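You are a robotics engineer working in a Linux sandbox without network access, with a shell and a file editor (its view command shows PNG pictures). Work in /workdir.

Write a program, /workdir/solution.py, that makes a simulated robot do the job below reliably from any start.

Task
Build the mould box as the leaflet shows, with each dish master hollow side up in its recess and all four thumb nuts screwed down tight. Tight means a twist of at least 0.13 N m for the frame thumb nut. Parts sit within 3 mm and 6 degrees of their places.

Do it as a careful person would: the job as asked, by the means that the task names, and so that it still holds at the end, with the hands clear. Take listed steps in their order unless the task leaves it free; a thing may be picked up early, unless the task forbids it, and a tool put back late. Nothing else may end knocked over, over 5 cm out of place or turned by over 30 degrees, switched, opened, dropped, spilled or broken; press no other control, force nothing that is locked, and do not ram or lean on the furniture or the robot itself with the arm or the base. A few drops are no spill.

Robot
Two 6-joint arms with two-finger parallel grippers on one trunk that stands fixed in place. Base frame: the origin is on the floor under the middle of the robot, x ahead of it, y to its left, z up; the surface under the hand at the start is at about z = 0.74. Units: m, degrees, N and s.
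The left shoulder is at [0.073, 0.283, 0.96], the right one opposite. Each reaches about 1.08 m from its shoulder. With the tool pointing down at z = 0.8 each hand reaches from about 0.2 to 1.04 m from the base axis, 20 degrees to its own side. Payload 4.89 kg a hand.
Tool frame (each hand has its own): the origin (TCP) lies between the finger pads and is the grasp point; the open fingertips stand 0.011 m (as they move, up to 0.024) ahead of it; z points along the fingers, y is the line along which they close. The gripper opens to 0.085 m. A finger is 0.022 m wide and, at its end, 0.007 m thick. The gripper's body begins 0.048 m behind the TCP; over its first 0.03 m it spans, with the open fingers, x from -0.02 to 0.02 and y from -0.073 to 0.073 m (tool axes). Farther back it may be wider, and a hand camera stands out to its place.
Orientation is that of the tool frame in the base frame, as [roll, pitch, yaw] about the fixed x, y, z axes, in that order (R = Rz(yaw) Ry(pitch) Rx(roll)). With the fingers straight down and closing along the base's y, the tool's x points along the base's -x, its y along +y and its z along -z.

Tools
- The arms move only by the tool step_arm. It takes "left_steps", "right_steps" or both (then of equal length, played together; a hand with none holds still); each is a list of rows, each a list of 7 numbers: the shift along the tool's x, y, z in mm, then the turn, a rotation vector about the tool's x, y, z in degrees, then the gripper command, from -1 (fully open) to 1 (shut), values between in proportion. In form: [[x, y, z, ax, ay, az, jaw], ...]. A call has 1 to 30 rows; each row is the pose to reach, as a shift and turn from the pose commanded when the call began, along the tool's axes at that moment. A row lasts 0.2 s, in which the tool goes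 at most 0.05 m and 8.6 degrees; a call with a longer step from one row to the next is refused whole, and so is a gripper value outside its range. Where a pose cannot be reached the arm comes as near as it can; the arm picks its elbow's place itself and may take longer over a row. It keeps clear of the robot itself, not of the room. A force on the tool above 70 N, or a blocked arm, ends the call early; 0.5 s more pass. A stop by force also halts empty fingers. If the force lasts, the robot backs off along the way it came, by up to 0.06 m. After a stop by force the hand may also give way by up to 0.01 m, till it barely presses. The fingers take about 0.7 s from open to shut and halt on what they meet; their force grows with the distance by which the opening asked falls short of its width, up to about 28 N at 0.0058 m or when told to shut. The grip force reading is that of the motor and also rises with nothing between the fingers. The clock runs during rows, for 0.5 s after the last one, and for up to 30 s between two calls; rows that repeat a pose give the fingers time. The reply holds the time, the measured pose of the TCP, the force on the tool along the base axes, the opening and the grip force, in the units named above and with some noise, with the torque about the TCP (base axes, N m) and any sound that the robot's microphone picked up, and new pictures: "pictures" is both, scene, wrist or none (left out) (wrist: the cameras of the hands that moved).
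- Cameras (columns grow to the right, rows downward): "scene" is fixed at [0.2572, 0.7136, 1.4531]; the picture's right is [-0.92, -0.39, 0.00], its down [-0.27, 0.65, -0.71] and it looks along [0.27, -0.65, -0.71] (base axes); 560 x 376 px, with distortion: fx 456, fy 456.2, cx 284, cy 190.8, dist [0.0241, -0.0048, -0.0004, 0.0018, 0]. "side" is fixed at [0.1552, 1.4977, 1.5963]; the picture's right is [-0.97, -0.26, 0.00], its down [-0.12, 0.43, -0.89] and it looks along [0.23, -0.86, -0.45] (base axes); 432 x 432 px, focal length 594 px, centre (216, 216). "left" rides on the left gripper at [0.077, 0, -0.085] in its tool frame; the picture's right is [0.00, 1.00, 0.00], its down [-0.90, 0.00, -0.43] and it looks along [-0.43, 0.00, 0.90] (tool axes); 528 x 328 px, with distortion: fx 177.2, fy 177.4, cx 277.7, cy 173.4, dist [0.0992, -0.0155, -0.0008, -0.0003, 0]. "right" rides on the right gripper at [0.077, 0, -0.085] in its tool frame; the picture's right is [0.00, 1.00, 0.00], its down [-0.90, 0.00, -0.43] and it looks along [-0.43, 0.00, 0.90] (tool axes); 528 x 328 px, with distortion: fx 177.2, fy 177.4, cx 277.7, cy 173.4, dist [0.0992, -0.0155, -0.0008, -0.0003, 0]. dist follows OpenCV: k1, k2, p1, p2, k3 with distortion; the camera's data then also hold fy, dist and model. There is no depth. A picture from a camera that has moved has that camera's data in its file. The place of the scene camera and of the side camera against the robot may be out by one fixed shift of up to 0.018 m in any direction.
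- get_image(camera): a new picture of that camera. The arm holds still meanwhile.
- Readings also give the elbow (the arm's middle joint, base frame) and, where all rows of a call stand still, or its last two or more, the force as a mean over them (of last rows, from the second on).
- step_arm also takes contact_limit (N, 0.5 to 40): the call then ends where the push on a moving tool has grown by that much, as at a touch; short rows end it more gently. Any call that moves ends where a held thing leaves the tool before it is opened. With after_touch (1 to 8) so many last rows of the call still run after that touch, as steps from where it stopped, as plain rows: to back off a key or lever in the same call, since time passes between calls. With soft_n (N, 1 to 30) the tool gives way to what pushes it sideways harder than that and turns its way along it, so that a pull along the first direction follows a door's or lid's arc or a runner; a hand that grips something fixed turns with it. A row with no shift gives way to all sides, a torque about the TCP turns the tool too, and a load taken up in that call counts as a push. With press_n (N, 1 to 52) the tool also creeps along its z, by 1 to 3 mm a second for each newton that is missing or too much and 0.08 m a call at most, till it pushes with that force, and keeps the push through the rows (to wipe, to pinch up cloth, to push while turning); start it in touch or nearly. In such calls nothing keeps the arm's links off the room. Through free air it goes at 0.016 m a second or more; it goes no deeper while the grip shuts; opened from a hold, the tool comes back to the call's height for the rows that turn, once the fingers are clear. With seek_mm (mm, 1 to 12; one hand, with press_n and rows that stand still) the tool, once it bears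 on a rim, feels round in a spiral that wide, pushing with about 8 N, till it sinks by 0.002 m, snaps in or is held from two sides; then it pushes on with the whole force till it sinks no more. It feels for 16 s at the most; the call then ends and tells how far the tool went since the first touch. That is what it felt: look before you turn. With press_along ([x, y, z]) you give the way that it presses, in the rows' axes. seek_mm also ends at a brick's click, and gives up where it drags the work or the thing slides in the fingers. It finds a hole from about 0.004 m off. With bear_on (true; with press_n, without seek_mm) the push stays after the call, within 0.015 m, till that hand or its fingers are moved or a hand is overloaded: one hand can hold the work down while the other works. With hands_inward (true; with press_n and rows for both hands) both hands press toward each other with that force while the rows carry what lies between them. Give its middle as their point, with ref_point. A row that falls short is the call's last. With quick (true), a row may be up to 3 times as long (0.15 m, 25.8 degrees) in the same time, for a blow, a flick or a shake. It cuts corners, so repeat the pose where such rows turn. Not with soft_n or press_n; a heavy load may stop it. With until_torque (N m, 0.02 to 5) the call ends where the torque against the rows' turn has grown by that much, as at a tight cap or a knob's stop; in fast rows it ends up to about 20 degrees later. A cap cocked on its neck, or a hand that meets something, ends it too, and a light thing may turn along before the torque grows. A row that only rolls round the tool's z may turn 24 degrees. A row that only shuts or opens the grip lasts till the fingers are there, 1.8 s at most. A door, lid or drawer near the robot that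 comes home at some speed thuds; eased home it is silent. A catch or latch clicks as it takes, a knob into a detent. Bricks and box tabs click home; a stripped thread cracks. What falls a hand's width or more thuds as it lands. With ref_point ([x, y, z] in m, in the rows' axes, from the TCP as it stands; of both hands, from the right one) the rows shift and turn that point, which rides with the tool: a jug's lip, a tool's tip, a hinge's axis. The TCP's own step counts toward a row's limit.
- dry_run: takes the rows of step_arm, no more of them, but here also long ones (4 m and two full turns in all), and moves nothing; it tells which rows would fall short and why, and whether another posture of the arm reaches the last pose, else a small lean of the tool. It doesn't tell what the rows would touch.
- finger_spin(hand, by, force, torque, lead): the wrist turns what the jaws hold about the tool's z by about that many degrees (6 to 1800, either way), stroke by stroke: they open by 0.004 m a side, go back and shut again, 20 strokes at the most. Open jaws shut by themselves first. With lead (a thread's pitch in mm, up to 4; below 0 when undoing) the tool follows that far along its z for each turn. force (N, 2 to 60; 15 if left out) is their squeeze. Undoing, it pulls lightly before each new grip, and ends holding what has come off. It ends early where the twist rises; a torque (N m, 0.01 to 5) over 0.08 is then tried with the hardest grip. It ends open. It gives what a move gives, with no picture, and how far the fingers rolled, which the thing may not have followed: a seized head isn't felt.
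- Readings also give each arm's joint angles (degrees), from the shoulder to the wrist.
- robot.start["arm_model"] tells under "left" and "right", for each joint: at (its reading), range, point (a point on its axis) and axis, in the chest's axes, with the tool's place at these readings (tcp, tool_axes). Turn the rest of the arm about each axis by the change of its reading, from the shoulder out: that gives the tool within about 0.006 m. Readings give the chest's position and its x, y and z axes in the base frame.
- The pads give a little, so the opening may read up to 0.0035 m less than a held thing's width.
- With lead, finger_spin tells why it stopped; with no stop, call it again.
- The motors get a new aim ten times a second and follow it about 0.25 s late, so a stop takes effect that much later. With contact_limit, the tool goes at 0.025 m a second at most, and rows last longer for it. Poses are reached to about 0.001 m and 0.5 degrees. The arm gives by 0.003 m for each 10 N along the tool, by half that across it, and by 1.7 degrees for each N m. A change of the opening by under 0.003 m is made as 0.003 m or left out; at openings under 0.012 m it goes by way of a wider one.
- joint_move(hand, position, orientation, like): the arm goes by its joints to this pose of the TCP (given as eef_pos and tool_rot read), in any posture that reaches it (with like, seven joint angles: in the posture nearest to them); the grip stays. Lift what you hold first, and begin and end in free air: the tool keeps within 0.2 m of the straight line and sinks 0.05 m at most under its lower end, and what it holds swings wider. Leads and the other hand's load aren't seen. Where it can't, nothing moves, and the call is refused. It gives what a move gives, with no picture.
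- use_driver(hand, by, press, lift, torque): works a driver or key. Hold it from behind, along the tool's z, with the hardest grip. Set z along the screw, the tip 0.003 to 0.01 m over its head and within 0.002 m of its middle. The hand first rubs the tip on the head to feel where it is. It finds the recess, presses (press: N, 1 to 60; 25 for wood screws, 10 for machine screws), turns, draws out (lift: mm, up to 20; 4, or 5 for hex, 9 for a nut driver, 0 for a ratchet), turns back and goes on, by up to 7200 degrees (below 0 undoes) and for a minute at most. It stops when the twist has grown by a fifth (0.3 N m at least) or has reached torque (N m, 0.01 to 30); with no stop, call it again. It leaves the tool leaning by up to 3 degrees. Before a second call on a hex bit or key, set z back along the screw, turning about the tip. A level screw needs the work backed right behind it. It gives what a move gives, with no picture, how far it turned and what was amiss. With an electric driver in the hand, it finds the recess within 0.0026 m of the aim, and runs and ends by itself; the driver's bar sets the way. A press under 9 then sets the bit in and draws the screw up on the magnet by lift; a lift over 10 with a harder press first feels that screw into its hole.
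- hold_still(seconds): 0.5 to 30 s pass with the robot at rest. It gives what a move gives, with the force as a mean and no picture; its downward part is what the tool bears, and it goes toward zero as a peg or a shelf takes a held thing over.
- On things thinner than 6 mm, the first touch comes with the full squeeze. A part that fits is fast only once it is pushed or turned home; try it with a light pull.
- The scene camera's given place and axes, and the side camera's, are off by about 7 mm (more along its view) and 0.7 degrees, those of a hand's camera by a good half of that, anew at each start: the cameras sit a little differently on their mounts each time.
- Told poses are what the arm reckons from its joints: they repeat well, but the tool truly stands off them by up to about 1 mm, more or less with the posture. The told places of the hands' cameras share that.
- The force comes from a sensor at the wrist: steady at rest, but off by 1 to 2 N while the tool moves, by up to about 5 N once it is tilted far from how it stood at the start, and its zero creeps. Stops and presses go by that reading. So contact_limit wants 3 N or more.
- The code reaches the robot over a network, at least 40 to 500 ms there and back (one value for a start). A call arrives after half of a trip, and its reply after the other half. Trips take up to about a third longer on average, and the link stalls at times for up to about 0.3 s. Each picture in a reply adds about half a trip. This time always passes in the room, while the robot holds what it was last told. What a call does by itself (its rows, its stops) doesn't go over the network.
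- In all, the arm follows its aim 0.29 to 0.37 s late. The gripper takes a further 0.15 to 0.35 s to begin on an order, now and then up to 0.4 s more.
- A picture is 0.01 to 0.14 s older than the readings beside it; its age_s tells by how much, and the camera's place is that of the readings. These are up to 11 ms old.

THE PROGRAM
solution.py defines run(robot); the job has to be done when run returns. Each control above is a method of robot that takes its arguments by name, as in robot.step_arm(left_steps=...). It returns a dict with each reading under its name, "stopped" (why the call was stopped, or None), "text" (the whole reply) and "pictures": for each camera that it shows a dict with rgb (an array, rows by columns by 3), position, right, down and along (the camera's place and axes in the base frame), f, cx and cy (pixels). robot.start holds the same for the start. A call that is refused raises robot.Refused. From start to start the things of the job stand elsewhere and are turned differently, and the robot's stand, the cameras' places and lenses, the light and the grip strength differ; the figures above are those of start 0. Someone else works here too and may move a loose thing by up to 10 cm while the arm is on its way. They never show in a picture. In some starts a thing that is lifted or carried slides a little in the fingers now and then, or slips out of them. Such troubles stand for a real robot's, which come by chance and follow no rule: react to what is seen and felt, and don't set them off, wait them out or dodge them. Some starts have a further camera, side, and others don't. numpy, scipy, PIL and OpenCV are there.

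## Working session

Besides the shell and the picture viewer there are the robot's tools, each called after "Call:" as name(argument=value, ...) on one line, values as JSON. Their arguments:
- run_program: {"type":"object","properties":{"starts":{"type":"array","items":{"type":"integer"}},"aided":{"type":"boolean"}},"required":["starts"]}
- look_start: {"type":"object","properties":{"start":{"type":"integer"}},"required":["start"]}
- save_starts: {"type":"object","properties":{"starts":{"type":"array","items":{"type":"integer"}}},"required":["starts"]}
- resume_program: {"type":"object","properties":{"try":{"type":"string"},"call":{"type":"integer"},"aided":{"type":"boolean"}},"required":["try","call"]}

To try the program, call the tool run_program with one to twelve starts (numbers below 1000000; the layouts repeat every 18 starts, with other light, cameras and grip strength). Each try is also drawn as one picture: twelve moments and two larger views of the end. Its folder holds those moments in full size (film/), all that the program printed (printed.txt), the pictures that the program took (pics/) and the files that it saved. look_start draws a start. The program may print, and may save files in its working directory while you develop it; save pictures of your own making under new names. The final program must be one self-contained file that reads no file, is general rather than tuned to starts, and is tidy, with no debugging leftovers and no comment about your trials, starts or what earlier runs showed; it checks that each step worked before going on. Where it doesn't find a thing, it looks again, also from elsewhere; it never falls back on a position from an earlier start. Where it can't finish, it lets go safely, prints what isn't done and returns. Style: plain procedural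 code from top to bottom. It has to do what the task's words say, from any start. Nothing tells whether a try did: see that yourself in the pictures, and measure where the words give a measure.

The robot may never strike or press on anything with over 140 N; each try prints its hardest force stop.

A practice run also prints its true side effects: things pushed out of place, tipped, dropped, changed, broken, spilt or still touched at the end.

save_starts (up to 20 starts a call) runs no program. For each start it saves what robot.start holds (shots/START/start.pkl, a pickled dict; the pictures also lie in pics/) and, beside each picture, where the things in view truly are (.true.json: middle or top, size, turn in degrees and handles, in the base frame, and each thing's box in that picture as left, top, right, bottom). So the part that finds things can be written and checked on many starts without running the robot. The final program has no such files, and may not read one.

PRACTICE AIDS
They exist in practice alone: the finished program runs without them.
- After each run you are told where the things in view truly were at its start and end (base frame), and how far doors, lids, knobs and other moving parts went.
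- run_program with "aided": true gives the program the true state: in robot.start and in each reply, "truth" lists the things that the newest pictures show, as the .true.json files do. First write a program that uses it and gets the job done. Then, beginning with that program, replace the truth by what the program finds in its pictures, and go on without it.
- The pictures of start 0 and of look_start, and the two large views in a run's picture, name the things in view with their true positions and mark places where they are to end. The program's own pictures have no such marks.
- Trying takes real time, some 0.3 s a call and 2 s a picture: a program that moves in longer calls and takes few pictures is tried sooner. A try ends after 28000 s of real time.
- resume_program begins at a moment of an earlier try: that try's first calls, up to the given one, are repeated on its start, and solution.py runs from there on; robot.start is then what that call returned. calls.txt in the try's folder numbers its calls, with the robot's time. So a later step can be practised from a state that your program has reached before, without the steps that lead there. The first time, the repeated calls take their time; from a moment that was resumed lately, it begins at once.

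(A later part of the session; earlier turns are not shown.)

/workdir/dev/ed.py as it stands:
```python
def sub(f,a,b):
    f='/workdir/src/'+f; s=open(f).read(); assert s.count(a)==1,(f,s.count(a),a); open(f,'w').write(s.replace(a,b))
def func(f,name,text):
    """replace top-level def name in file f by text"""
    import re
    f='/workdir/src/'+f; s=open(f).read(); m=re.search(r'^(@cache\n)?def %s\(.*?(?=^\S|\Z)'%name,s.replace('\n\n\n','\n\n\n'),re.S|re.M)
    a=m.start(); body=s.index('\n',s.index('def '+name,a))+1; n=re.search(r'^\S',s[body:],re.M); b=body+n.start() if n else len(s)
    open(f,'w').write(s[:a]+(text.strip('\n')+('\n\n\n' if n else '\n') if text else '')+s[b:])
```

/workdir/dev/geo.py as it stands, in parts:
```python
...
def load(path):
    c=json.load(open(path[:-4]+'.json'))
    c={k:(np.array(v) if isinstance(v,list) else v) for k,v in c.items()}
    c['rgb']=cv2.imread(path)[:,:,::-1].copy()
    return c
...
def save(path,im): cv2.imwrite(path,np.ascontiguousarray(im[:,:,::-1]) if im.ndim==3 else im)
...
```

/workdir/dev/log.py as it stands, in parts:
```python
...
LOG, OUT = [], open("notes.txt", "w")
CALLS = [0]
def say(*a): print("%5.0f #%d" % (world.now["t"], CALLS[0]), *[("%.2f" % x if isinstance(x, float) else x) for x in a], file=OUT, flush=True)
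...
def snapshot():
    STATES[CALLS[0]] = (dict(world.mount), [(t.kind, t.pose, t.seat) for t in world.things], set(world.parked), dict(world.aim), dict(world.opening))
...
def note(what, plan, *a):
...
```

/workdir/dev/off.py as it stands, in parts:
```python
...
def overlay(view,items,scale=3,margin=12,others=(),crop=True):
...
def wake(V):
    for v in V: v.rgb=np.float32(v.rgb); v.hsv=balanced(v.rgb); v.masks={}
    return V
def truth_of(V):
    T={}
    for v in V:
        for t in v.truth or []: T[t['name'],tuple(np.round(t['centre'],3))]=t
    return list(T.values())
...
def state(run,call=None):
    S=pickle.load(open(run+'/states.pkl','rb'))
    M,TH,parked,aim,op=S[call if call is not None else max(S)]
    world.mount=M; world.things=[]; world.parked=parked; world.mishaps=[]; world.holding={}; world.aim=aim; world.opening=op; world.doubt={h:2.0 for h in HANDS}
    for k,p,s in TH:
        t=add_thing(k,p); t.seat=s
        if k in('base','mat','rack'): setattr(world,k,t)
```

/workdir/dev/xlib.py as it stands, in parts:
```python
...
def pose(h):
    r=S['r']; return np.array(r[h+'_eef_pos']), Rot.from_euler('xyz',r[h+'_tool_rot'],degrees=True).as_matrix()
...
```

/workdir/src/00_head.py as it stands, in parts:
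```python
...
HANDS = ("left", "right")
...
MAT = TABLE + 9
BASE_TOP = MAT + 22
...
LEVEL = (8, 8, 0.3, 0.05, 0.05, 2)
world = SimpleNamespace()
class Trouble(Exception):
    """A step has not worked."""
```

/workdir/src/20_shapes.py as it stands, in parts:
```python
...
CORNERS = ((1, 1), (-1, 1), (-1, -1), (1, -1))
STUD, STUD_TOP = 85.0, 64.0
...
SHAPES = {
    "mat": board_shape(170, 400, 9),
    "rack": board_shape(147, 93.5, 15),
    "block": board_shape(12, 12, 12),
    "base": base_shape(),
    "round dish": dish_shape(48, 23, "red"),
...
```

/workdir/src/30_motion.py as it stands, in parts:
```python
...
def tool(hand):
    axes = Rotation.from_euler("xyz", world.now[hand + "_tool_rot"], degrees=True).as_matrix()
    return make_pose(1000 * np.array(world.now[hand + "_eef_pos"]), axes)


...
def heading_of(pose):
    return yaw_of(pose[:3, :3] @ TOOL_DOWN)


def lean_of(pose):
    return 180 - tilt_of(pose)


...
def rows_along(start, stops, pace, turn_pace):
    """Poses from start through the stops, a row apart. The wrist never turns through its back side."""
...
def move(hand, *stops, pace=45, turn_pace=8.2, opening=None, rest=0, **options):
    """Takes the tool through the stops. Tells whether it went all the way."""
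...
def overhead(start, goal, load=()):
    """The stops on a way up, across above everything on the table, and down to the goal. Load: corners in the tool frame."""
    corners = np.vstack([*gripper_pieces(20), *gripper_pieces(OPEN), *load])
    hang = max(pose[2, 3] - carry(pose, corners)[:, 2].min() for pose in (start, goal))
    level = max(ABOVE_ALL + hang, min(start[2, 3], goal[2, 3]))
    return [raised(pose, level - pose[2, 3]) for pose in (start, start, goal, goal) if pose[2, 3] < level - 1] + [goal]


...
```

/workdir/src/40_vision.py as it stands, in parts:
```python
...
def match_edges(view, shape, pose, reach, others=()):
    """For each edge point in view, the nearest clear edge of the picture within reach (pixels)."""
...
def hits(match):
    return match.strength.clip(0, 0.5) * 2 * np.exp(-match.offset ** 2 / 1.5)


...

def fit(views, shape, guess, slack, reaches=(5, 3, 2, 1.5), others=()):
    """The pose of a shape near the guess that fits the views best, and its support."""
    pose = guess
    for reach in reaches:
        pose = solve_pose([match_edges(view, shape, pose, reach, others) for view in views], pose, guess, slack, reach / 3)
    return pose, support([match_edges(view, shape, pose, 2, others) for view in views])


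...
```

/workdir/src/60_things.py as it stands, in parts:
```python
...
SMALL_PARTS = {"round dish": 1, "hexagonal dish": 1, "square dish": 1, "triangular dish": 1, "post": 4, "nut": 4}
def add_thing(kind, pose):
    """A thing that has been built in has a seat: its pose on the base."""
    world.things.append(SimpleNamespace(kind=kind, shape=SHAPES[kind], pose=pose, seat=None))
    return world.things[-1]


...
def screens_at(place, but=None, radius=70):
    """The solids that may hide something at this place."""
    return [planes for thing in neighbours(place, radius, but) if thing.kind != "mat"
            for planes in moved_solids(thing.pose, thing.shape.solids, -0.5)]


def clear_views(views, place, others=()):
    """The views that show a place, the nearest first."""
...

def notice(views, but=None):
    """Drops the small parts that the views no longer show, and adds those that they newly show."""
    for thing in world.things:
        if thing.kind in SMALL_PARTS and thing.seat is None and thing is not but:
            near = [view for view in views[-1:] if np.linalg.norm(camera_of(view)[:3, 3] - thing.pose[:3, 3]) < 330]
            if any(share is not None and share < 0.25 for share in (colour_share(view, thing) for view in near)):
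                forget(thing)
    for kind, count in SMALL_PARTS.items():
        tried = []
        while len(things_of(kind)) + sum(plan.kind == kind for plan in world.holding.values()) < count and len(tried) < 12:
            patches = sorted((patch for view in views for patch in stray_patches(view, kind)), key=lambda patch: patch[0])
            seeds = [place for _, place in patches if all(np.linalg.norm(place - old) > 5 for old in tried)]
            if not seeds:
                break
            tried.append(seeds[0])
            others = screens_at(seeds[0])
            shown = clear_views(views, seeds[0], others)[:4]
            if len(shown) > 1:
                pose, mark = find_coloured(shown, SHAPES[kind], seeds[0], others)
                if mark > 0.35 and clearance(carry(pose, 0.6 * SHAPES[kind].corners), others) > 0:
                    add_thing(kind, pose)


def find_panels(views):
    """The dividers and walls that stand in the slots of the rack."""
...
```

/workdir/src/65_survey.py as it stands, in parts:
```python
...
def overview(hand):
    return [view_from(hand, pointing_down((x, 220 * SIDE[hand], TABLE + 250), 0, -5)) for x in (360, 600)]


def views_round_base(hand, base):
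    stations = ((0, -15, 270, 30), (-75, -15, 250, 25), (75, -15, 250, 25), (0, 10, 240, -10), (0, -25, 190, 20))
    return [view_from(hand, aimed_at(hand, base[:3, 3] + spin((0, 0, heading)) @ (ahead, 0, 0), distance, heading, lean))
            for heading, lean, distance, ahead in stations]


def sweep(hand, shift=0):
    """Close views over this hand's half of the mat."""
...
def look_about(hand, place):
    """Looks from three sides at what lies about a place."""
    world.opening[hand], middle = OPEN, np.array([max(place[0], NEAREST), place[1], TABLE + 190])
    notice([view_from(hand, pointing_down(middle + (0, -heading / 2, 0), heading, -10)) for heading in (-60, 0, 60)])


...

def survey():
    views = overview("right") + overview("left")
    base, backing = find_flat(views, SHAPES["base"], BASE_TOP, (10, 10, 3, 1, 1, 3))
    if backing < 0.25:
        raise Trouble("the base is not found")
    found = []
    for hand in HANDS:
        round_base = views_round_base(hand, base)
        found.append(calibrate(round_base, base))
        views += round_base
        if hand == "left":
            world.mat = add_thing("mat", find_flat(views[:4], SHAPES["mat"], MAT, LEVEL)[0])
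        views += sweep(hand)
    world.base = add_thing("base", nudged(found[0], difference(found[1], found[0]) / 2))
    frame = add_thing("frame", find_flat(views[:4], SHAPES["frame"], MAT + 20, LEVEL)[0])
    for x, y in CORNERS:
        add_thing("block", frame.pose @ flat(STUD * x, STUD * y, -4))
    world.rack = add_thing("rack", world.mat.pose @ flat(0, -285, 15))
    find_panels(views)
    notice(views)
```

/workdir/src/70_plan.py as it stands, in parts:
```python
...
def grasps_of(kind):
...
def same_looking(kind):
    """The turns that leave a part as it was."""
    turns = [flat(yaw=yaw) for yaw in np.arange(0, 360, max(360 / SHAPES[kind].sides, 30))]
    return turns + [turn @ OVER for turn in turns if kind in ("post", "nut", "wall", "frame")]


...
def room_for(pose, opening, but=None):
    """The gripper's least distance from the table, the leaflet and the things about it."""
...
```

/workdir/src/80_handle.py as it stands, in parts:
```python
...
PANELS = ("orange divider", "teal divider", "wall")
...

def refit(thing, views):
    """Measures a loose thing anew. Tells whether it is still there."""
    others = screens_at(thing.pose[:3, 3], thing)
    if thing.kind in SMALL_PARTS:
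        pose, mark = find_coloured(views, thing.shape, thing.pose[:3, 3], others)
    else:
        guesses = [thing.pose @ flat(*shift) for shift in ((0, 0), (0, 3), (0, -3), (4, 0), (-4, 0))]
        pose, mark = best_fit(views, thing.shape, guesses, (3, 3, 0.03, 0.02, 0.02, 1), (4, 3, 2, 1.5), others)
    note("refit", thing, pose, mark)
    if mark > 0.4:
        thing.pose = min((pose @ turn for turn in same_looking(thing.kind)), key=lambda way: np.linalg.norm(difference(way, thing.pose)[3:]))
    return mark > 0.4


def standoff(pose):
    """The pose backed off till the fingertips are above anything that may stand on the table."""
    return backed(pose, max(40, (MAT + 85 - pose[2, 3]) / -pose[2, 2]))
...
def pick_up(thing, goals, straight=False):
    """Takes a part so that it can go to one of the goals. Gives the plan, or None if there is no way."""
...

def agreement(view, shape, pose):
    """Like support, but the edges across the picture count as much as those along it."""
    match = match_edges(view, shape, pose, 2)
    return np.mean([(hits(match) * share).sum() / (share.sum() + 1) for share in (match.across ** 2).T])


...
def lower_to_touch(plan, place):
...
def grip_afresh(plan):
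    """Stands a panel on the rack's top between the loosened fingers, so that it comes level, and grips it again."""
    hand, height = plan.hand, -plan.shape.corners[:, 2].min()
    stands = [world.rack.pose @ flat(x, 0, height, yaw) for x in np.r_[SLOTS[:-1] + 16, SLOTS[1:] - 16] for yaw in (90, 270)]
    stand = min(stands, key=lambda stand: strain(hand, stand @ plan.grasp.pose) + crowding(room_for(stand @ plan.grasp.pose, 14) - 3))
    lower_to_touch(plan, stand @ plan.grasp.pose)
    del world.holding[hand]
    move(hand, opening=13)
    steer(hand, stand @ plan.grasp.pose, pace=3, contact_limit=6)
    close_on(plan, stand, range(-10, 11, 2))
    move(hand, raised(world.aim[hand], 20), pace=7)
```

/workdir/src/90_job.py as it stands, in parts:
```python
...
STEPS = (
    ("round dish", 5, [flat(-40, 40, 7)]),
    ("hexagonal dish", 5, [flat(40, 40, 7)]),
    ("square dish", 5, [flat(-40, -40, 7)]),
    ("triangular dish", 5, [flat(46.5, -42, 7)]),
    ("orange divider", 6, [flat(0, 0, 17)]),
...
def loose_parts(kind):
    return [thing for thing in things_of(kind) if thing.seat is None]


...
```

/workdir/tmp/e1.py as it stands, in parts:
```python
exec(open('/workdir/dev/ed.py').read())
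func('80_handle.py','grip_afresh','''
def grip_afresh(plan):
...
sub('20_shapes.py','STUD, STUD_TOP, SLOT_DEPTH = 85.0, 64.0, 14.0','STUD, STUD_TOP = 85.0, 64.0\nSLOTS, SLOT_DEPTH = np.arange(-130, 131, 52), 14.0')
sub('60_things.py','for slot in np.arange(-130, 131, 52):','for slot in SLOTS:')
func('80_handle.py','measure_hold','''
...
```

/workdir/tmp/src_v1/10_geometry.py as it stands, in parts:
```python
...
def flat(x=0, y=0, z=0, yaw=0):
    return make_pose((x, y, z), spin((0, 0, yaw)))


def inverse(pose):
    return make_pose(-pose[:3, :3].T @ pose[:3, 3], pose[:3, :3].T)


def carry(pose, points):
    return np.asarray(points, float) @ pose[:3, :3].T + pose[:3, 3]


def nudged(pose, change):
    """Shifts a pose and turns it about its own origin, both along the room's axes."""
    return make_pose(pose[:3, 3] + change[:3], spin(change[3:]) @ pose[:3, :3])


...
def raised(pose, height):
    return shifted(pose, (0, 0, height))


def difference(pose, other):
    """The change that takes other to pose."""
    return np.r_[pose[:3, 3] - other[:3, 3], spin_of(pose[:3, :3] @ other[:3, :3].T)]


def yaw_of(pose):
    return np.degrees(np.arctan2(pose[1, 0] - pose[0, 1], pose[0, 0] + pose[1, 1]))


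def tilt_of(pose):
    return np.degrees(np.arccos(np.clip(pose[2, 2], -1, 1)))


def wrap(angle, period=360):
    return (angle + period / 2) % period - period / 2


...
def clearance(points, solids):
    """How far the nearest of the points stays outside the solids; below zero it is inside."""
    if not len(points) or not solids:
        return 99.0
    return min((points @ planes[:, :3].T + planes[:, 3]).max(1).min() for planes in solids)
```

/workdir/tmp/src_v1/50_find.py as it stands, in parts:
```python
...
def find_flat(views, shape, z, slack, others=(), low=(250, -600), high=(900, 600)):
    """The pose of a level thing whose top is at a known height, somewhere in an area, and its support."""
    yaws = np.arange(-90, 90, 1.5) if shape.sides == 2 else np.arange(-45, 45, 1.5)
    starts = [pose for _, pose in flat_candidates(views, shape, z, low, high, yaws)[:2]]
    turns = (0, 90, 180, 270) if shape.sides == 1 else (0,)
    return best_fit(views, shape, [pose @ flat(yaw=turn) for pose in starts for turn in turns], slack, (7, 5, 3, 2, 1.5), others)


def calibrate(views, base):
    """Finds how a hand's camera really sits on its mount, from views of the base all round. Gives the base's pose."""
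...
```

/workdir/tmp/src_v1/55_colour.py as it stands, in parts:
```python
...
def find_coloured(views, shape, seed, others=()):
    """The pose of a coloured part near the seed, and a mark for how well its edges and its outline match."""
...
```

```bash
cd /workdir && awk '$1>=825' runs/020_start7/notes.txt | grep -v "base \[\|hold" | cut -c1-170
```

```text
  834 #588   refit nut view 135 [416.5 152.4 754.9] tilt 0 moved [-0.5 -0.4 -0.4] 0.83
  842 #593   missed [-0.6 -0.5  1.3] w 0.0
  847 #596 TROUBLE the grip missed the nut
  847 #596 STEP nut
  856 #602   refit nut view 137 [474.  100.5 755. ] tilt 0 moved [ 57.6 -51.8   0.1] 0.43
  856 #602 TROUBLE the nut cannot be gripped where it lies
  856 #602 STEP nut
  893 #608   refit nut view 139 [475.7  55.8 755. ] tilt 0 moved [-0.5 -1.1 -0.4] 0.79
  902 #613   refit nut view 140 [475.6  55.6 755. ] tilt 0 moved [-0.1 -0.1 -0. ] 0.83
  911 #618   refit nut view 141 [475.5  55.6 755. ] tilt 0 moved [-0.1  0.   0. ] 0.80
  920 #624   gripped 142 [-0.7  0.  -0. ] seeming [-0.1  0.1 -2.7] 0.76
  921 #625 plan nut right cost 14 open 38 width 20.8 heading -73 lean 0 -> heading 10 [453.2  -0.  834.3]
  922 #626    stop: stopped in row 1 (right hand): the held thing left the tool; the commanded pose is now the measured one
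  922 #626 TROUBLE the nut has slipped out of the fingers
  934 #633 STEP nut
  934 #633 TROUBLE the nut cannot be gripped where it lies
  934 #633 STEP nut
  934 #633 TROUBLE the nut cannot be gripped where it lies
  934 #633 STEP nut
  934 #633 TROUBLE the nut cannot be gripped where it lies
  934 #633 STEP nut
  934 #633 TROUBLE the nut cannot be gripped where it lies
  934 #633 STEP nut
  934 #633 TROUBLE the nut cannot be gripped where it lies
  934 #633 STEP nut
  934 #633 TROUBLE the nut cannot be gripped where it lies
  934 #633 STEP nut
  934 #633 TROUBLE the nut cannot be gripped where it lies
  934 #633 STEP nut
  934 #633 TROUBLE the nut cannot be gripped where it lies
  934 #633 STEP nut
  934 #633 TROUBLE the nut cannot be gripped where it lies
```

```bash
cd /workdir && cat tmp/w4.py; cat > tmp/t2.py <<'EOF'
exec(open('/workdir/dev/off.py').read())
run='/workdir/runs/020_start5'
S=pickle.load(open(run+'/states.pkl','rb')); state(run,min(S))
for t in world.things:
    if t.kind in PANELS+('mat','rack','frame'): print(t.kind,t.pose[:3,3],yaw_of(t.pose))
L,M,TH=pickle.load(open(run+'/log.pkl','rb')); wake(L)
state(run,568)
w=loose_parts('wall')[0]
ims=[overlay(L[i],[(w.shape,flat(703,-378,775,90))],scale=2,crop=False) for i in (122,123)]
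save(np.hstack(ims),'/workdir/tmp/a.png') if False else cv2.imwrite('/workdir/tmp/a.png',np.vstack(ims)[...,::-1])
EOF
python3 tmp/t2.py
```

```text
exec(open('dev/off.py').read())
run=sys.argv[1]
V,world.mount,TH=pickle.load(open(run+'/log.pkl','rb')); world.doubt={h:2.0 for h in HANDS}
ims=[np.uint8(V[int(i)].rgb) for i in sys.argv[2:]]
from PIL import Image
ims=[cv2.resize(i,None,fx=1.4,fy=1.4,interpolation=cv2.INTER_CUBIC) for i in ims]
if len(ims)%2: ims.append(0*ims[0])
Image.fromarray(np.vstack([np.hstack(ims[k:k+2]) for k in range(0,len(ims),2)])).save('tmp/a.png')
mat [ 571.2 -103.7  748.8] 0.2407621693559417
frame [628.3 176.5 765.3] 0.35846904520075584
rack [ 572.4 -388.7  763.8] 0.2407621693559417
orange divider [ 443.3 -387.2  772.4] 90.46525029162765
teal divider [ 495.4 -391.5  772.4] 90.4735511731403
wall [ 547.4 -389.4  774.4] 90.4059157398502
wall [ 599.3 -389.6  774.4] 90.46164967505732
wall [ 650.9 -388.2  774.4] 90.45014562315386
wall [ 702.7 -391.7  774.8] 90.46744265501867
```

View /workdir/tmp/a.png

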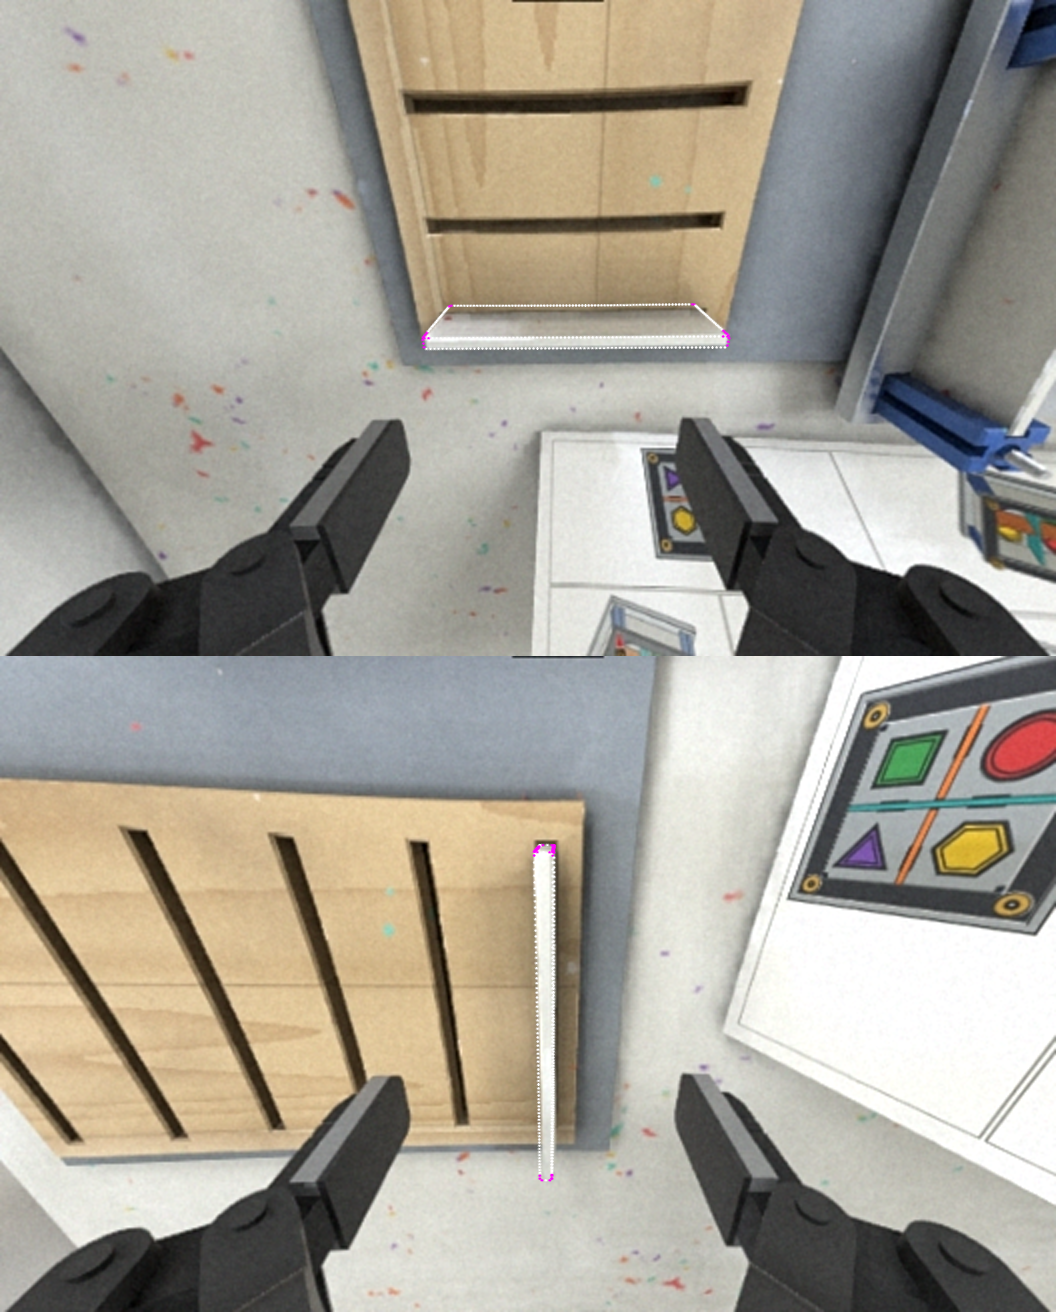

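```bash
cd /workdir && python3 tmp/w4.py runs/020_start7 135 137 141 -1 && cat > tmp/t2.py <<'EOF'
exec(open('/workdir/dev/off.py').read())
run='/workdir/runs/020_start7'
state(run)
for t in world.things:
    if t.kind in ('nut','block','base','mat'): print(t.kind,t.pose[:3,3],tilt_of(t.pose),yaw_of(t.pose), t.seat is not None)
for t in loose_parts('nut'):
    r=sorted(((min(room_for(t.pose@g.pose,g.width+s,t) for s in (0,7)),heading_of(t.pose@g.pose),lean_of(t.pose@g.pose),g.cost) for g in grasps_of('nut') if lean_of(t.pose@g.pose)<62),reverse=True)
    print(t.pose[:3,3],np.array(r[:3]))
EOF
python3 tmp/t2.py
```

```text
mat [480.1 -85.9 747.9] 0.11377177164523365 -4.973582434404092 False
base [531.  -91.8 770.5] 0.11201204461699961 -94.71406516050406 False
block [656.5 253.  761.5] 0.08874198531383325 -5.328300954242743 False
block [487.2 268.8 761.4] 0.08874198531383325 -5.328300954242743 False
block [471.4  99.5 761.2] 0.08874198531383325 -5.328300954242743 False
block [640.7  83.7 761.2] 0.08874198531383325 -5.328300954242743 False
nut [474.  100.5 755. ] 0.0015644977504995228 -16.114940187128887 False
nut [425.4 376.5 746.2] 0.003570716567310504 -29.891668601336875 False
nut [ 608.6 -183.4  834.7] 0.11201204460398441 -4.714065160504074 True
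nut [493.3 145.7 755. ] 0.0020965697895230003 12.769142876767948 False
[474.  100.5 755. ] [[  -1.6   28.9   45.    20. ]
 [  -1.6 -151.1   45.    20. ]
 [  -1.9  178.9   45.    20. ]]
[425.4 376.5 746.2] [[  7.2 165.1   0.   20. ]
 [  7.2 -14.9   0.   20. ]
 [  7.2   0.1   0.   20. ]]
[493.3 145.7 755. ] [[  7.6 102.8   0.   20. ]
 [  7.6 -77.2   0.   20. ]
 [  7.6  87.8   0.   20. ]]
```

View /workdir/tmp/a.png

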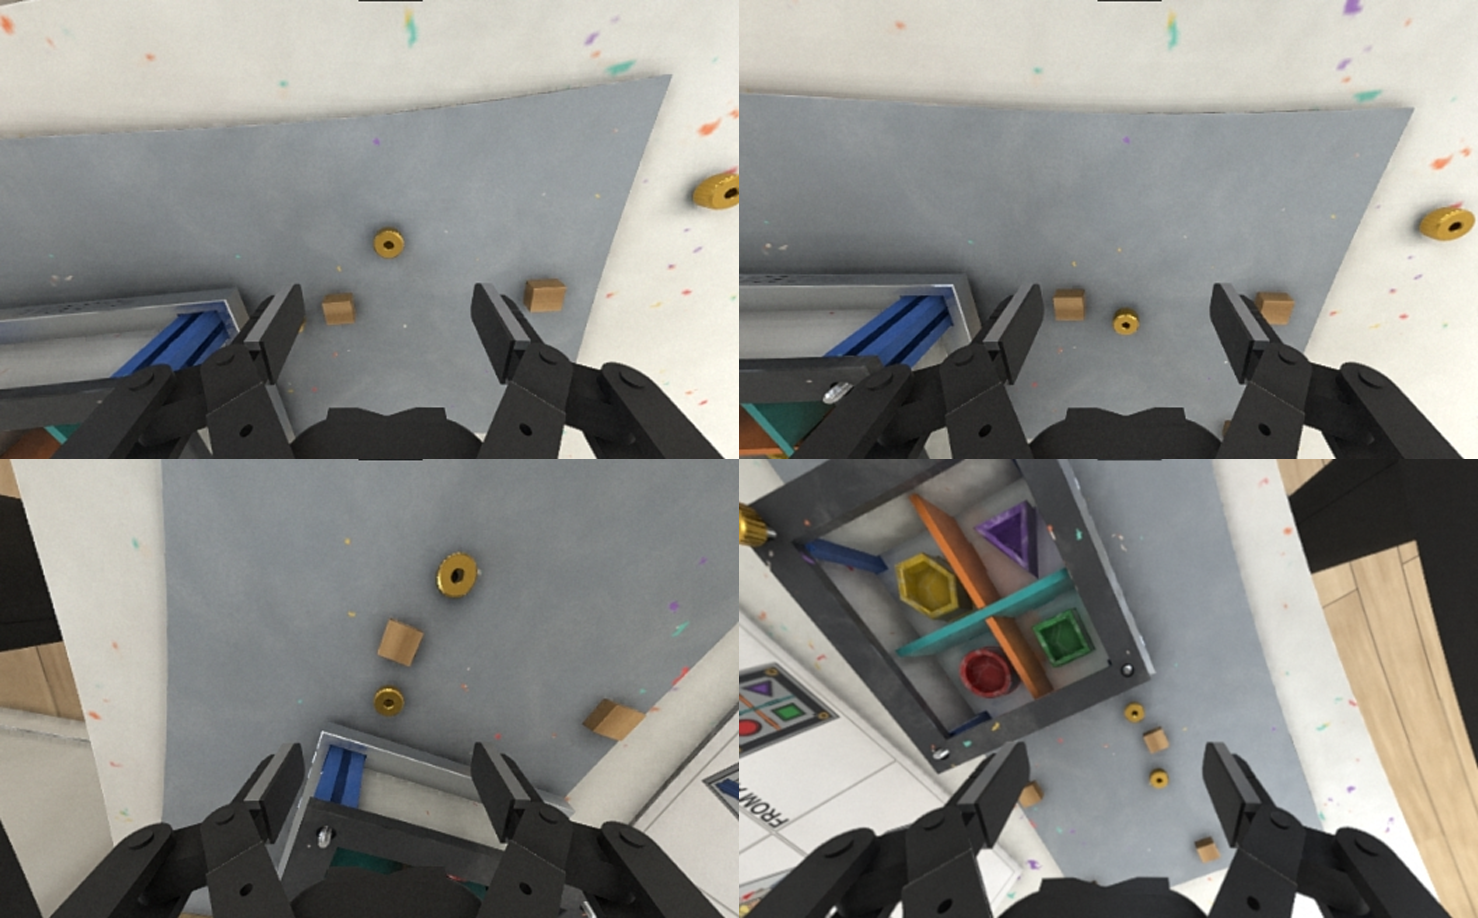

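```bash
cd /workdir && cat > tmp/t3.py <<'EOF'
exec(open('/workdir/dev/off.py').read())
for run in sorted(glob.glob('/workdir/runs/0[12][90]_start*')):
    if not os.path.exists(run+'/states.pkl'): continue
    S=pickle.load(open(run+'/states.pkl','rb')); state(run,min(S))
    L,M,TH=pickle.load(open(run+'/log.pkl','rb')); V=wake(L[:24])
    T=[t for t in truth_of(V) if 'wall' in t['name'] or 'divider' in t['name']]
    c=1000*np.mean([t['centre'] for t in T],0)
    old=world.rack.pose
    t0=time.time()
    mat,b=find_flat(V,SHAPES['mat'],MAT,LEVEL)
    g=mat@flat(0,-285,15)
    shown=clear_views(V,g[:3,3])[:5]
    r,b2=find_flat(shown,SHAPES['rack'],MAT+15,LEVEL,(),g[:2,3]-40,g[:2,3]+40)
    if abs(wrap(yaw_of(r)-yaw_of(g)))>90: r=r@flat(yaw=180)
    print(run[-11:],len(T),'old',(old[:3,3]-c)[:2],'mat',(g[:3,3]-c)[:2],'%.2f'%b,'rack',(r[:3,3]-c)[:2],'%.2f'%b2,'%.1f %.1f'%(yaw_of(r),yaw_of(g)),'%.0fs'%(time.time()-t0))
EOF
python3 tmp/t3.py
```

```text
019_start11 6 old [0.5 4.4] mat [-0.4  0.2] 0.67 rack [ 1.  -1.4] 0.69 -0.4 -0.3 2s
/019_start3 6 old [2.7 1.5] mat [1.  0.3] 0.67 rack [-19.5  -0.9] 0.60 -0.3 -0.3 2s
/019_start6 6 old [ 0.2 -1.2] mat [-0.1  0.1] 0.63 rack [21.9  0.2] 0.62 0.9 0.5 2s
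/019_start8 6 old [-2.8  0.7] mat [-0.5  0. ] 0.63 rack [15.6 -2.9] 0.67 -4.7 -4.4 2s
/020_start1 6 old [-4.9  3.9] mat [0.9 0.3] 0.56 rack [ 1.1 -0.3] 0.57 -1.5 -0.6 2s
/020_start2 6 old [-2.8 -1.3] mat [-0.4  0.2] 0.68 rack [15.3 -1.8] 0.70 -0.2 -0.0 2s
/020_start5 6 old [-0.6 -9.8] mat [ 0.6 -0. ] 0.66 rack [16.5 -1.3] 0.71 0.5 0.5 2s
/020_start7 6 old [1.8 1.5] mat [0.4 0.3] 0.66 rack [15.7 -3.3] 0.62 -4.8 -5.2 2s
```

```bash
cd /workdir && cat > tmp/e2.py <<'EOF'
exec(open('/workdir/dev/ed.py').read())
func('65_survey.py','survey','''
def survey():
    views = overview("right") + overview("left")
    base, backing = find_flat(views, SHAPES["base"], BASE_TOP, (10, 10, 3, 1, 1, 3))
    if backing < 0.25:
        raise Trouble("the base is not found")
    world.mat, found = add_thing("mat", find_flat(views, SHAPES["mat"], MAT, LEVEL)[0]), []
    for hand in HANDS:
        round_base = views_round_base(hand, base)
        found.append(calibrate(round_base, base))
        views += round_base + sweep(hand)
    world.base = add_thing("base", nudged(found[0], difference(found[1], found[0]) / 2))
    world.mat.pose = find_flat(views, SHAPES["mat"], MAT, LEVEL)[0]
    frame = add_thing("frame", find_flat(views[:4], SHAPES["frame"], MAT + 20, LEVEL)[0])
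    for x, y in CORNERS:
        add_thing("block", frame.pose @ flat(STUD * x, STUD * y, -4))
    world.rack = add_thing("rack", world.mat.pose @ flat(0, -285, 15))
    find_panels(views)
    notice(views)
''')
func('80_handle.py','refit','''
def refit(thing, views):
    """Measures a loose thing anew. Tells whether it is still there."""
    shape, others = thing.shape, screens_at(thing.pose[:3, 3], thing)
    if thing.kind in SMALL_PARTS:
        pose, mark = find_coloured(views, shape, thing.pose[:3, 3], others)
    else:
        guesses = [thing.pose @ flat(x, y) for x in (0, -4, 4, -8, 8) for y in (0, -3, 3)]
        fits = [fit(views, shape, guess, (3, 3, 0.03, 0.02, 0.02, 1), (4, 3, 2, 1.5), others) for guess in guesses]
        pose, mark = max(fits, key=lambda pair: sum(agreement(view, shape, pair[0], others) for view in views))
    note("refit", thing, pose, mark)
    if mark < 0.4 or np.linalg.norm(pose[:3, 3] - thing.pose[:3, 3]) > 30 or (thing.kind in SMALL_PARTS and not stands_free(shape, pose, others)):
        return False
    thing.pose = min((pose @ turn for turn in same_looking(thing.kind)), key=lambda way: np.linalg.norm(difference(way, thing.pose)[3:]))
    return True
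''')
func('80_handle.py','agreement','')
s=open('/workdir/src/40_vision.py').read()
s=s.replace('def fit(views','''def agreement(view, shape, pose, others=()):
    """Like support, but the edges across the picture count as much as those along it."""
    match = match_edges(view, shape, pose, 2, others)
    return np.mean([(hits(match) * share).sum() / (share.sum() + 1) for share in (match.across ** 2).T])


def fit(views''')
open('/workdir/src/40_vision.py','w').write(s)
sub('60_things.py','def notice(','''def stands_free(shape, pose, others):
    return clearance(carry(pose, 0.6 * shape.corners), others) > 0


def notice(''')
sub('60_things.py','clearance(carry(pose, 0.6 * SHAPES[kind].corners), others) > 0:','stands_free(SHAPES[kind], pose, others):')
sub('80_handle.py','''    lower_to_touch(plan, stand @ plan.grasp.pose)
''','''    lower_to_touch(plan, stand @ inverse(plan.held))
''')
EOF
python3 tmp/e2.py && cat > dev/drops.py <<'EOF'

def build():
    rng = np.random.default_rng(int(abs(world.base.pose[0, 3]) * 10))
    todo = [(k, e, s) for k, e, seats in STEPS for s in seats if k in PANELS + ("frame",)]
    for kind, entry, seat in todo:
        try:
            snapshot(); say("STEP", kind)
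            thing = min(loose_parts(kind), key=lambda thing: thing.pose[0, 3])
            plan = pick_up(thing, [(world.base.pose @ seat, 0)])
            hand = plan.hand
            goal = raised(plan.goal @ inverse(plan.held), entry + 25)
            rows = rows_along(world.aim[hand], overhead(world.aim[hand], goal, [carry(plan.held, plan.shape.corners)]), 35, 8.2)
            i = int(rng.integers(2, 13))
            move(hand, *rows[:i], pace=36)
            del world.holding[hand]
            move(hand, opening=plan.grasp.width + 6)
            place = carry(tool(hand), plan.held[:3, 3])
            say("DROP", kind, i, len(rows), place, "views from", len(LOG))
            n = len(LOG); snapshot()
            look_about(hand, place)
            LOG[n].drop = (kind, place, CALLS[0], [(t.kind, t.pose, t.seat) for t in world.things])
        except (Trouble, ValueError, AttributeError) as t:
            say("TROUBLE", t); world.holding.clear()
EOF
dev/build.sh dev/log.py dev/drops.py
```

```text
(no output)
```

Call:
run_program(starts=[9,10,12,13], aided=true)

```text
start 9: the program ran to its end; ended at 372 s after 200 calls; force stops 0; side effects: none; picture: runs/021_start9/film.png
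truly, at the start (base frame, m): mould box base middle [0.666, -0.084, 0.792], turned -90.0 degrees; round dish master middle [0.525, 0.216, 0.761], turned 67.0 degrees; hexagonal dish master middle [0.433, 0.252, 0.758], turned -87.0 degrees; square dish master middle [0.459, 0.311, 0.761], turned 99.0 degrees; triangular dish master middle [0.517, 0.086, 0.761], turned 56.0 degrees; orange divider middle [0.484, -0.369, 0.773], turned -90.0 degrees; teal divider middle [0.536, -0.369, 0.773], turned -90.0 degrees; grooved corner post middle [0.468, -0.05, 0.776], turned 20.0 degrees; grooved corner post middle [0.556, -0.249, 0.776], turned -179.0 degrees; grooved corner post middle [0.738, -0.226, 0.776], turned 116.0 degrees; grooved corner post middle [0.481, -0.172, 0.776], turned -113.0 degrees; wall panel middle [0.588, -0.369, 0.775], turned -90.0 degrees; wall panel middle [0.64, -0.369, 0.775], turned -90.0 degrees; wall panel middle [0.692, -0.369, 0.775], turned -90.0 degrees; wall panel middle [0.744, -0.369, 0.775], turned -90.0 degrees; top frame middle [0.674, 0.186, 0.765], turned -90.0 degrees
truly, at the end (base frame, m): mould box base middle [0.666, -0.084, 0.792], turned -90.0 degrees; round dish master middle [0.525, 0.216, 0.761], turned 67.0 degrees; hexagonal dish master middle [0.433, 0.252, 0.758], turned -87.0 degrees; square dish master middle [0.459, 0.311, 0.761], turned 99.0 degrees; triangular dish master middle [0.517, 0.086, 0.761], turned 56.0 degrees; orange divider middle [0.522, -0.302, 0.783], turned -89.0 degrees; teal divider middle [0.536, -0.369, 0.773], turned -90.0 degrees; grooved corner post middle [0.468, -0.05, 0.776], turned 20.0 degrees; grooved corner post middle [0.552, -0.248, 0.776], turned -161.0 degrees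; grooved corner post middle [0.738, -0.226, 0.776], turned 116.0 degrees; grooved corner post middle [0.48, -0.173, 0.776], turned -115.0 degrees; wall panel middle [0.547, -0.179, 0.771], turned 134.0 degrees; wall panel middle [0.644, -0.183, 0.777], turned -37.0 degrees; wall panel middle [0.629, -0.298, 0.767], turned -100.0 degrees; wall panel middle [0.712, -0.262, 0.77], turned -23.0 degrees; top frame middle [0.671, 0.086, 0.798], turned -90.0 degrees
The mould box is built.

start 10: the program ran to its end; ended at 283 s after 192 calls; force stops 0; side effects: none; picture: runs/021_start10/film.png
truly, at the start (base frame, m): mould box base middle [0.517, -0.011, 0.792], turned -91.0 degrees; round dish master middle [0.281, 0.049, 0.757], turned 79.0 degrees; hexagonal dish master middle [0.278, -0.051, 0.757], turned 37.0 degrees; square dish master middle [0.375, 0.389, 0.761], turned -88.0 degrees; triangular dish master middle [0.384, 0.154, 0.761], turned 54.0 degrees; orange divider middle [0.328, -0.291, 0.773], turned -91.0 degrees; teal divider middle [0.38, -0.292, 0.773], turned -91.0 degrees; grooved corner post middle [0.379, 0.218, 0.776], turned -83.0 degrees; grooved corner post middle [0.309, 0.156, 0.776], turned 54.0 degrees; grooved corner post middle [0.458, -0.168, 0.776], turned -139.0 degrees; grooved corner post middle [0.376, -0.077, 0.776], turned 52.0 degrees; wall panel middle [0.432, -0.294, 0.775], turned -91.0 degrees; wall panel middle [0.484, -0.295, 0.775], turned -91.0 degrees; wall panel middle [0.536, -0.296, 0.775], turned -91.0 degrees; wall panel middle [0.588, -0.297, 0.775], turned -91.0 degrees; top frame middle [0.532, 0.259, 0.765], turned -91.0 degrees
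truly, at the end (base frame, m): mould box base middle [0.517, -0.011, 0.792], turned -91.0 degrees; round dish master middle [0.281, 0.049, 0.757], turned 79.0 degrees; hexagonal dish master middle [0.278, -0.051, 0.757], turned 37.0 degrees; square dish master middle [0.375, 0.389, 0.761], turned -88.0 degrees; triangular dish master middle [0.384, 0.154, 0.761], turned 54.0 degrees; orange divider middle [0.284, -0.28, 0.751], turned -93.0 degrees; teal divider middle [0.38, -0.294, 0.776], turned -91.0 degrees; grooved corner post middle [0.379, 0.218, 0.776], turned -83.0 degrees; grooved corner post middle [0.309, 0.156, 0.776], turned 54.0 degrees; grooved corner post middle [0.43, -0.145, 0.762], turned -132.0 degrees; grooved corner post middle [0.377, -0.077, 0.776], turned 52.0 degrees; wall panel middle [0.532, -0.134, 0.776], turned -72.0 degrees; wall panel middle [0.481, -0.191, 0.771], turned -127.0 degrees; wall panel middle [0.452, -0.144, 0.779], turned -109.0 degrees; wall panel middle [0.564, -0.238, 0.789], turned -123.0 degrees; top frame middle [0.526, 0.178, 0.766], turned -92.0 degrees
The mould box is built.

start 12: the program ran to its end; ended at 323 s after 212 calls; force stops 0; side effects: none; picture: runs/021_start12/film.png
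truly, at the start (base frame, m): mould box base middle [0.537, 0.017, 0.792], turned -92.0 degrees; round dish master middle [0.382, 0.304, 0.761], turned -92.0 degrees; hexagonal dish master middle [0.383, 0.068, 0.761], turned 150.0 degrees; square dish master middle [0.324, 0.165, 0.761], turned -9.0 degrees; triangular dish master middle [0.351, 0.232, 0.761], turned 12.0 degrees; orange divider middle [0.343, -0.26, 0.773], turned -92.0 degrees; teal divider middle [0.395, -0.262, 0.773], turned -92.0 degrees; grooved corner post middle [0.401, -0.122, 0.776], turned -108.0 degrees; grooved corner post middle [0.545, -0.153, 0.776], turned -9.0 degrees; grooved corner post middle [0.406, 0.18, 0.776], turned 74.0 degrees; grooved corner post middle [0.638, -0.289, 0.776], turned -41.0 degrees; wall panel middle [0.447, -0.264, 0.775], turned -92.0 degrees; wall panel middle [0.499, -0.266, 0.775], turned -92.0 degrees; wall panel middle [0.551, -0.269, 0.775], turned -92.0 degrees; wall panel middle [0.603, -0.271, 0.775], turned -92.0 degrees; top frame middle [0.556, 0.287, 0.765], turned -92.0 degrees
truly, at the end (base frame, m): mould box base middle [0.537, 0.017, 0.792], turned -92.0 degrees; round dish master middle [0.382, 0.304, 0.761], turned -92.0 degrees; hexagonal dish master middle [0.383, 0.068, 0.761], turned 150.0 degrees; square dish master middle [0.324, 0.165, 0.761], turned -9.0 degrees; triangular dish master middle [0.351, 0.232, 0.761], turned 12.0 degrees; orange divider middle [0.392, -0.148, 0.774], turned -103.0 degrees; teal divider middle [0.475, -0.135, 0.771], turned -139.0 degrees; grooved corner post middle [0.363, -0.11, 0.762], turned -109.0 degrees; grooved corner post middle [0.584, -0.16, 0.762], turned 68.0 degrees;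 grooved corner post middle [0.406, 0.18, 0.776], turned 74.0 degrees; grooved corner post middle [0.638, -0.289, 0.776], turned -41.0 degrees; wall panel middle [0.442, -0.235, 0.771], turned -93.0 degrees; wall panel middle [0.486, -0.229, 0.773], turned -106.0 degrees; wall panel middle [0.552, -0.197, 0.775], turned -84.0 degrees; wall panel middle [0.617, -0.131, 0.771], turned -28.0 degrees; top frame middle [0.557, 0.288, 0.765], turned -91.0 degrees
The mould box is built.

start 13: the program ran to its end; ended at 295 s after 200 calls; force stops 0; side effects: none; picture: runs/021_start13/film.png
truly, at the start (base frame, m): mould box base middle [0.571, -0.004, 0.792], turned -90.0 degrees; round dish master middle [0.427, 0.311, 0.761], turned -121.0 degrees; hexagonal dish master middle [0.404, 0.115, 0.761], turned -75.0 degrees; square dish master middle [0.331, 0.126, 0.757], turned 103.0 degrees; triangular dish master middle [0.39, -0.066, 0.761], turned -45.0 degrees; orange divider middle [0.39, -0.29, 0.773], turned -90.0 degrees; teal divider middle [0.442, -0.29, 0.773], turned -90.0 degrees; grooved corner post middle [0.37, -0.124, 0.776], turned -95.0 degrees; grooved corner post middle [0.41, -0.173, 0.776], turned 40.0 degrees; grooved corner post middle [0.586, -0.145, 0.776], turned -159.0 degrees; grooved corner post middle [0.331, -0.173, 0.767], turned -173.0 degrees; wall panel middle [0.494, -0.29, 0.775], turned -90.0 degrees; wall panel middle [0.546, -0.289, 0.775], turned -90.0 degrees; wall panel middle [0.598, -0.289, 0.775], turned -90.0 degrees; wall panel middle [0.65, -0.289, 0.775], turned -90.0 degrees; top frame middle [0.579, 0.266, 0.765], turned -90.0 degrees
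truly, at the end (base frame, m): mould box base middle [0.571, -0.004, 0.792], turned -90.0 degrees; round dish master middle [0.427, 0.311, 0.761], turned -121.0 degrees; hexagonal dish master middle [0.404, 0.115, 0.761], turned -75.0 degrees; square dish master middle [0.331, 0.126, 0.757], turned 103.0 degrees; triangular dish master middle [0.39, -0.066, 0.761], turned -45.0 degrees; orange divider middle [0.459, -0.127, 0.771], turned -78.0 degrees; teal divider middle [0.442, -0.284, 0.776], turned -90.0 degrees; grooved corner post middle [0.37, -0.124, 0.776], turned -95.0 degrees; grooved corner post middle [0.41, -0.173, 0.776], turned 40.0 degrees; grooved corner post middle [0.587, -0.144, 0.776], turned -165.0 degrees; grooved corner post middle [0.331, -0.173, 0.767], turned -173.0 degrees; wall panel middle [0.609, -0.074, 0.774], turned -67.0 degrees; wall panel middle [0.553, -0.176, 0.771], turned -77.0 degrees; wall panel middle [0.509, -0.166, 0.775], turned -95.0 degrees; wall panel middle [0.64, -0.231, 0.77], turned -28.0 degrees; top frame middle [0.579, 0.235, 0.761], turned -90.0 degrees
The mould box is built.
```

```bash
cd /workdir; grep -h "DROP\|TROUBLE" runs/021_*/notes.txt | cut -c1-90; cat > tmp/t4.py <<'EOF'
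exec(open('/workdir/dev/off.py').read())
ims=[]
for s in (9,10,12,13):
    L,M,TH=pickle.load(open(f'/workdir/runs/021_start{s}/log.pkl','rb'))
    idx=[i for i,v in enumerate(L) if hasattr(v,'drop')]
    ims+=[np.uint8(L[idx[k]+1].rgb) for k in (0,3,5)]
cv2.imwrite('/workdir/tmp/a.png',np.vstack([np.hstack(ims[k:k+3]) for k in range(0,12,3)])[...,::-1])
EOF
python3 tmp/t4.py
```

```text
  110 #66 DROP orange divider 5 29 [ 339.2 -280.6  882.5] views from 27
  134 #86 TROUBLE the teal divider has slipped out of the fingers
  153 #101 DROP wall 10 16 [ 534.4 -124.8  884.2] views from 36
  182 #122 DROP wall 7 18 [ 497.  -198.6  884.8] views from 42
  210 #143 DROP wall 9 15 [ 478.7 -135.8  884.4] views from 48
  241 #164 DROP wall 8 18 [ 568.3 -226.4  884.7] views from 54
  270 #185 DROP frame 7 14 [526.5 157.5 870.3] views from 60
  116 #68 DROP orange divider 8 17 [ 421.  -149.6  881.7] views from 27
  143 #89 DROP teal divider 10 18 [ 470.9 -118.7  882.2] views from 33
  171 #110 DROP wall 5 16 [ 466.9 -236.7  884.7] views from 39
  201 #131 DROP wall 6 18 [ 508.  -201.8  884.5] views from 45
  246 #162 DROP wall 7 15 [ 517.1 -172.3  884.6] views from 53
  280 #183 DROP wall 12 18 [ 560.7 -140.1  883.4] views from 59
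  311 #205 DROP frame 3 14 [556.3 285.3 870.5] views from 65
  116 #66 DROP orange divider 9 17 [ 481.1 -147.2  881.7] views from 27
  143 #87 DROP teal divider 2 18 [ 441.4 -288.8  852.6] views from 33
  171 #108 DROP wall 11 16 [607.2 -88.8 883.9] views from 39
  198 #129 DROP wall 8 18 [ 557.2 -169.7  884. ] views from 45
  226 #150 DROP wall 8 15 [ 550.3 -162.8  883.8] views from 51
  253 #171 DROP wall 10 18 [ 615.  -193.3  884.4] views from 57
  283 #193 DROP frame 5 14 [579.9 231.5 870.2] views from 63
  142 #66 DROP orange divider 6 17 [ 521.4 -311.2  881.8] views from 27
  168 #83 TROUBLE the fingers met something on the way to the teal divider
  193 #98 DROP wall 11 28 [ 657.7 -280.9  884.7] views from 35
  229 #119 DROP wall 11 18 [ 659.1 -156.5  884.7] views from 41
  274 #145 DROP wall 8 15 [ 645.  -243.3  884.5] views from 48
  319 #171 DROP wall 11 18 [ 703.4 -255.7  884.9] views from 55
  357 #193 DROP frame 7 14 [670.4  84.9 869.5] views from 61
```

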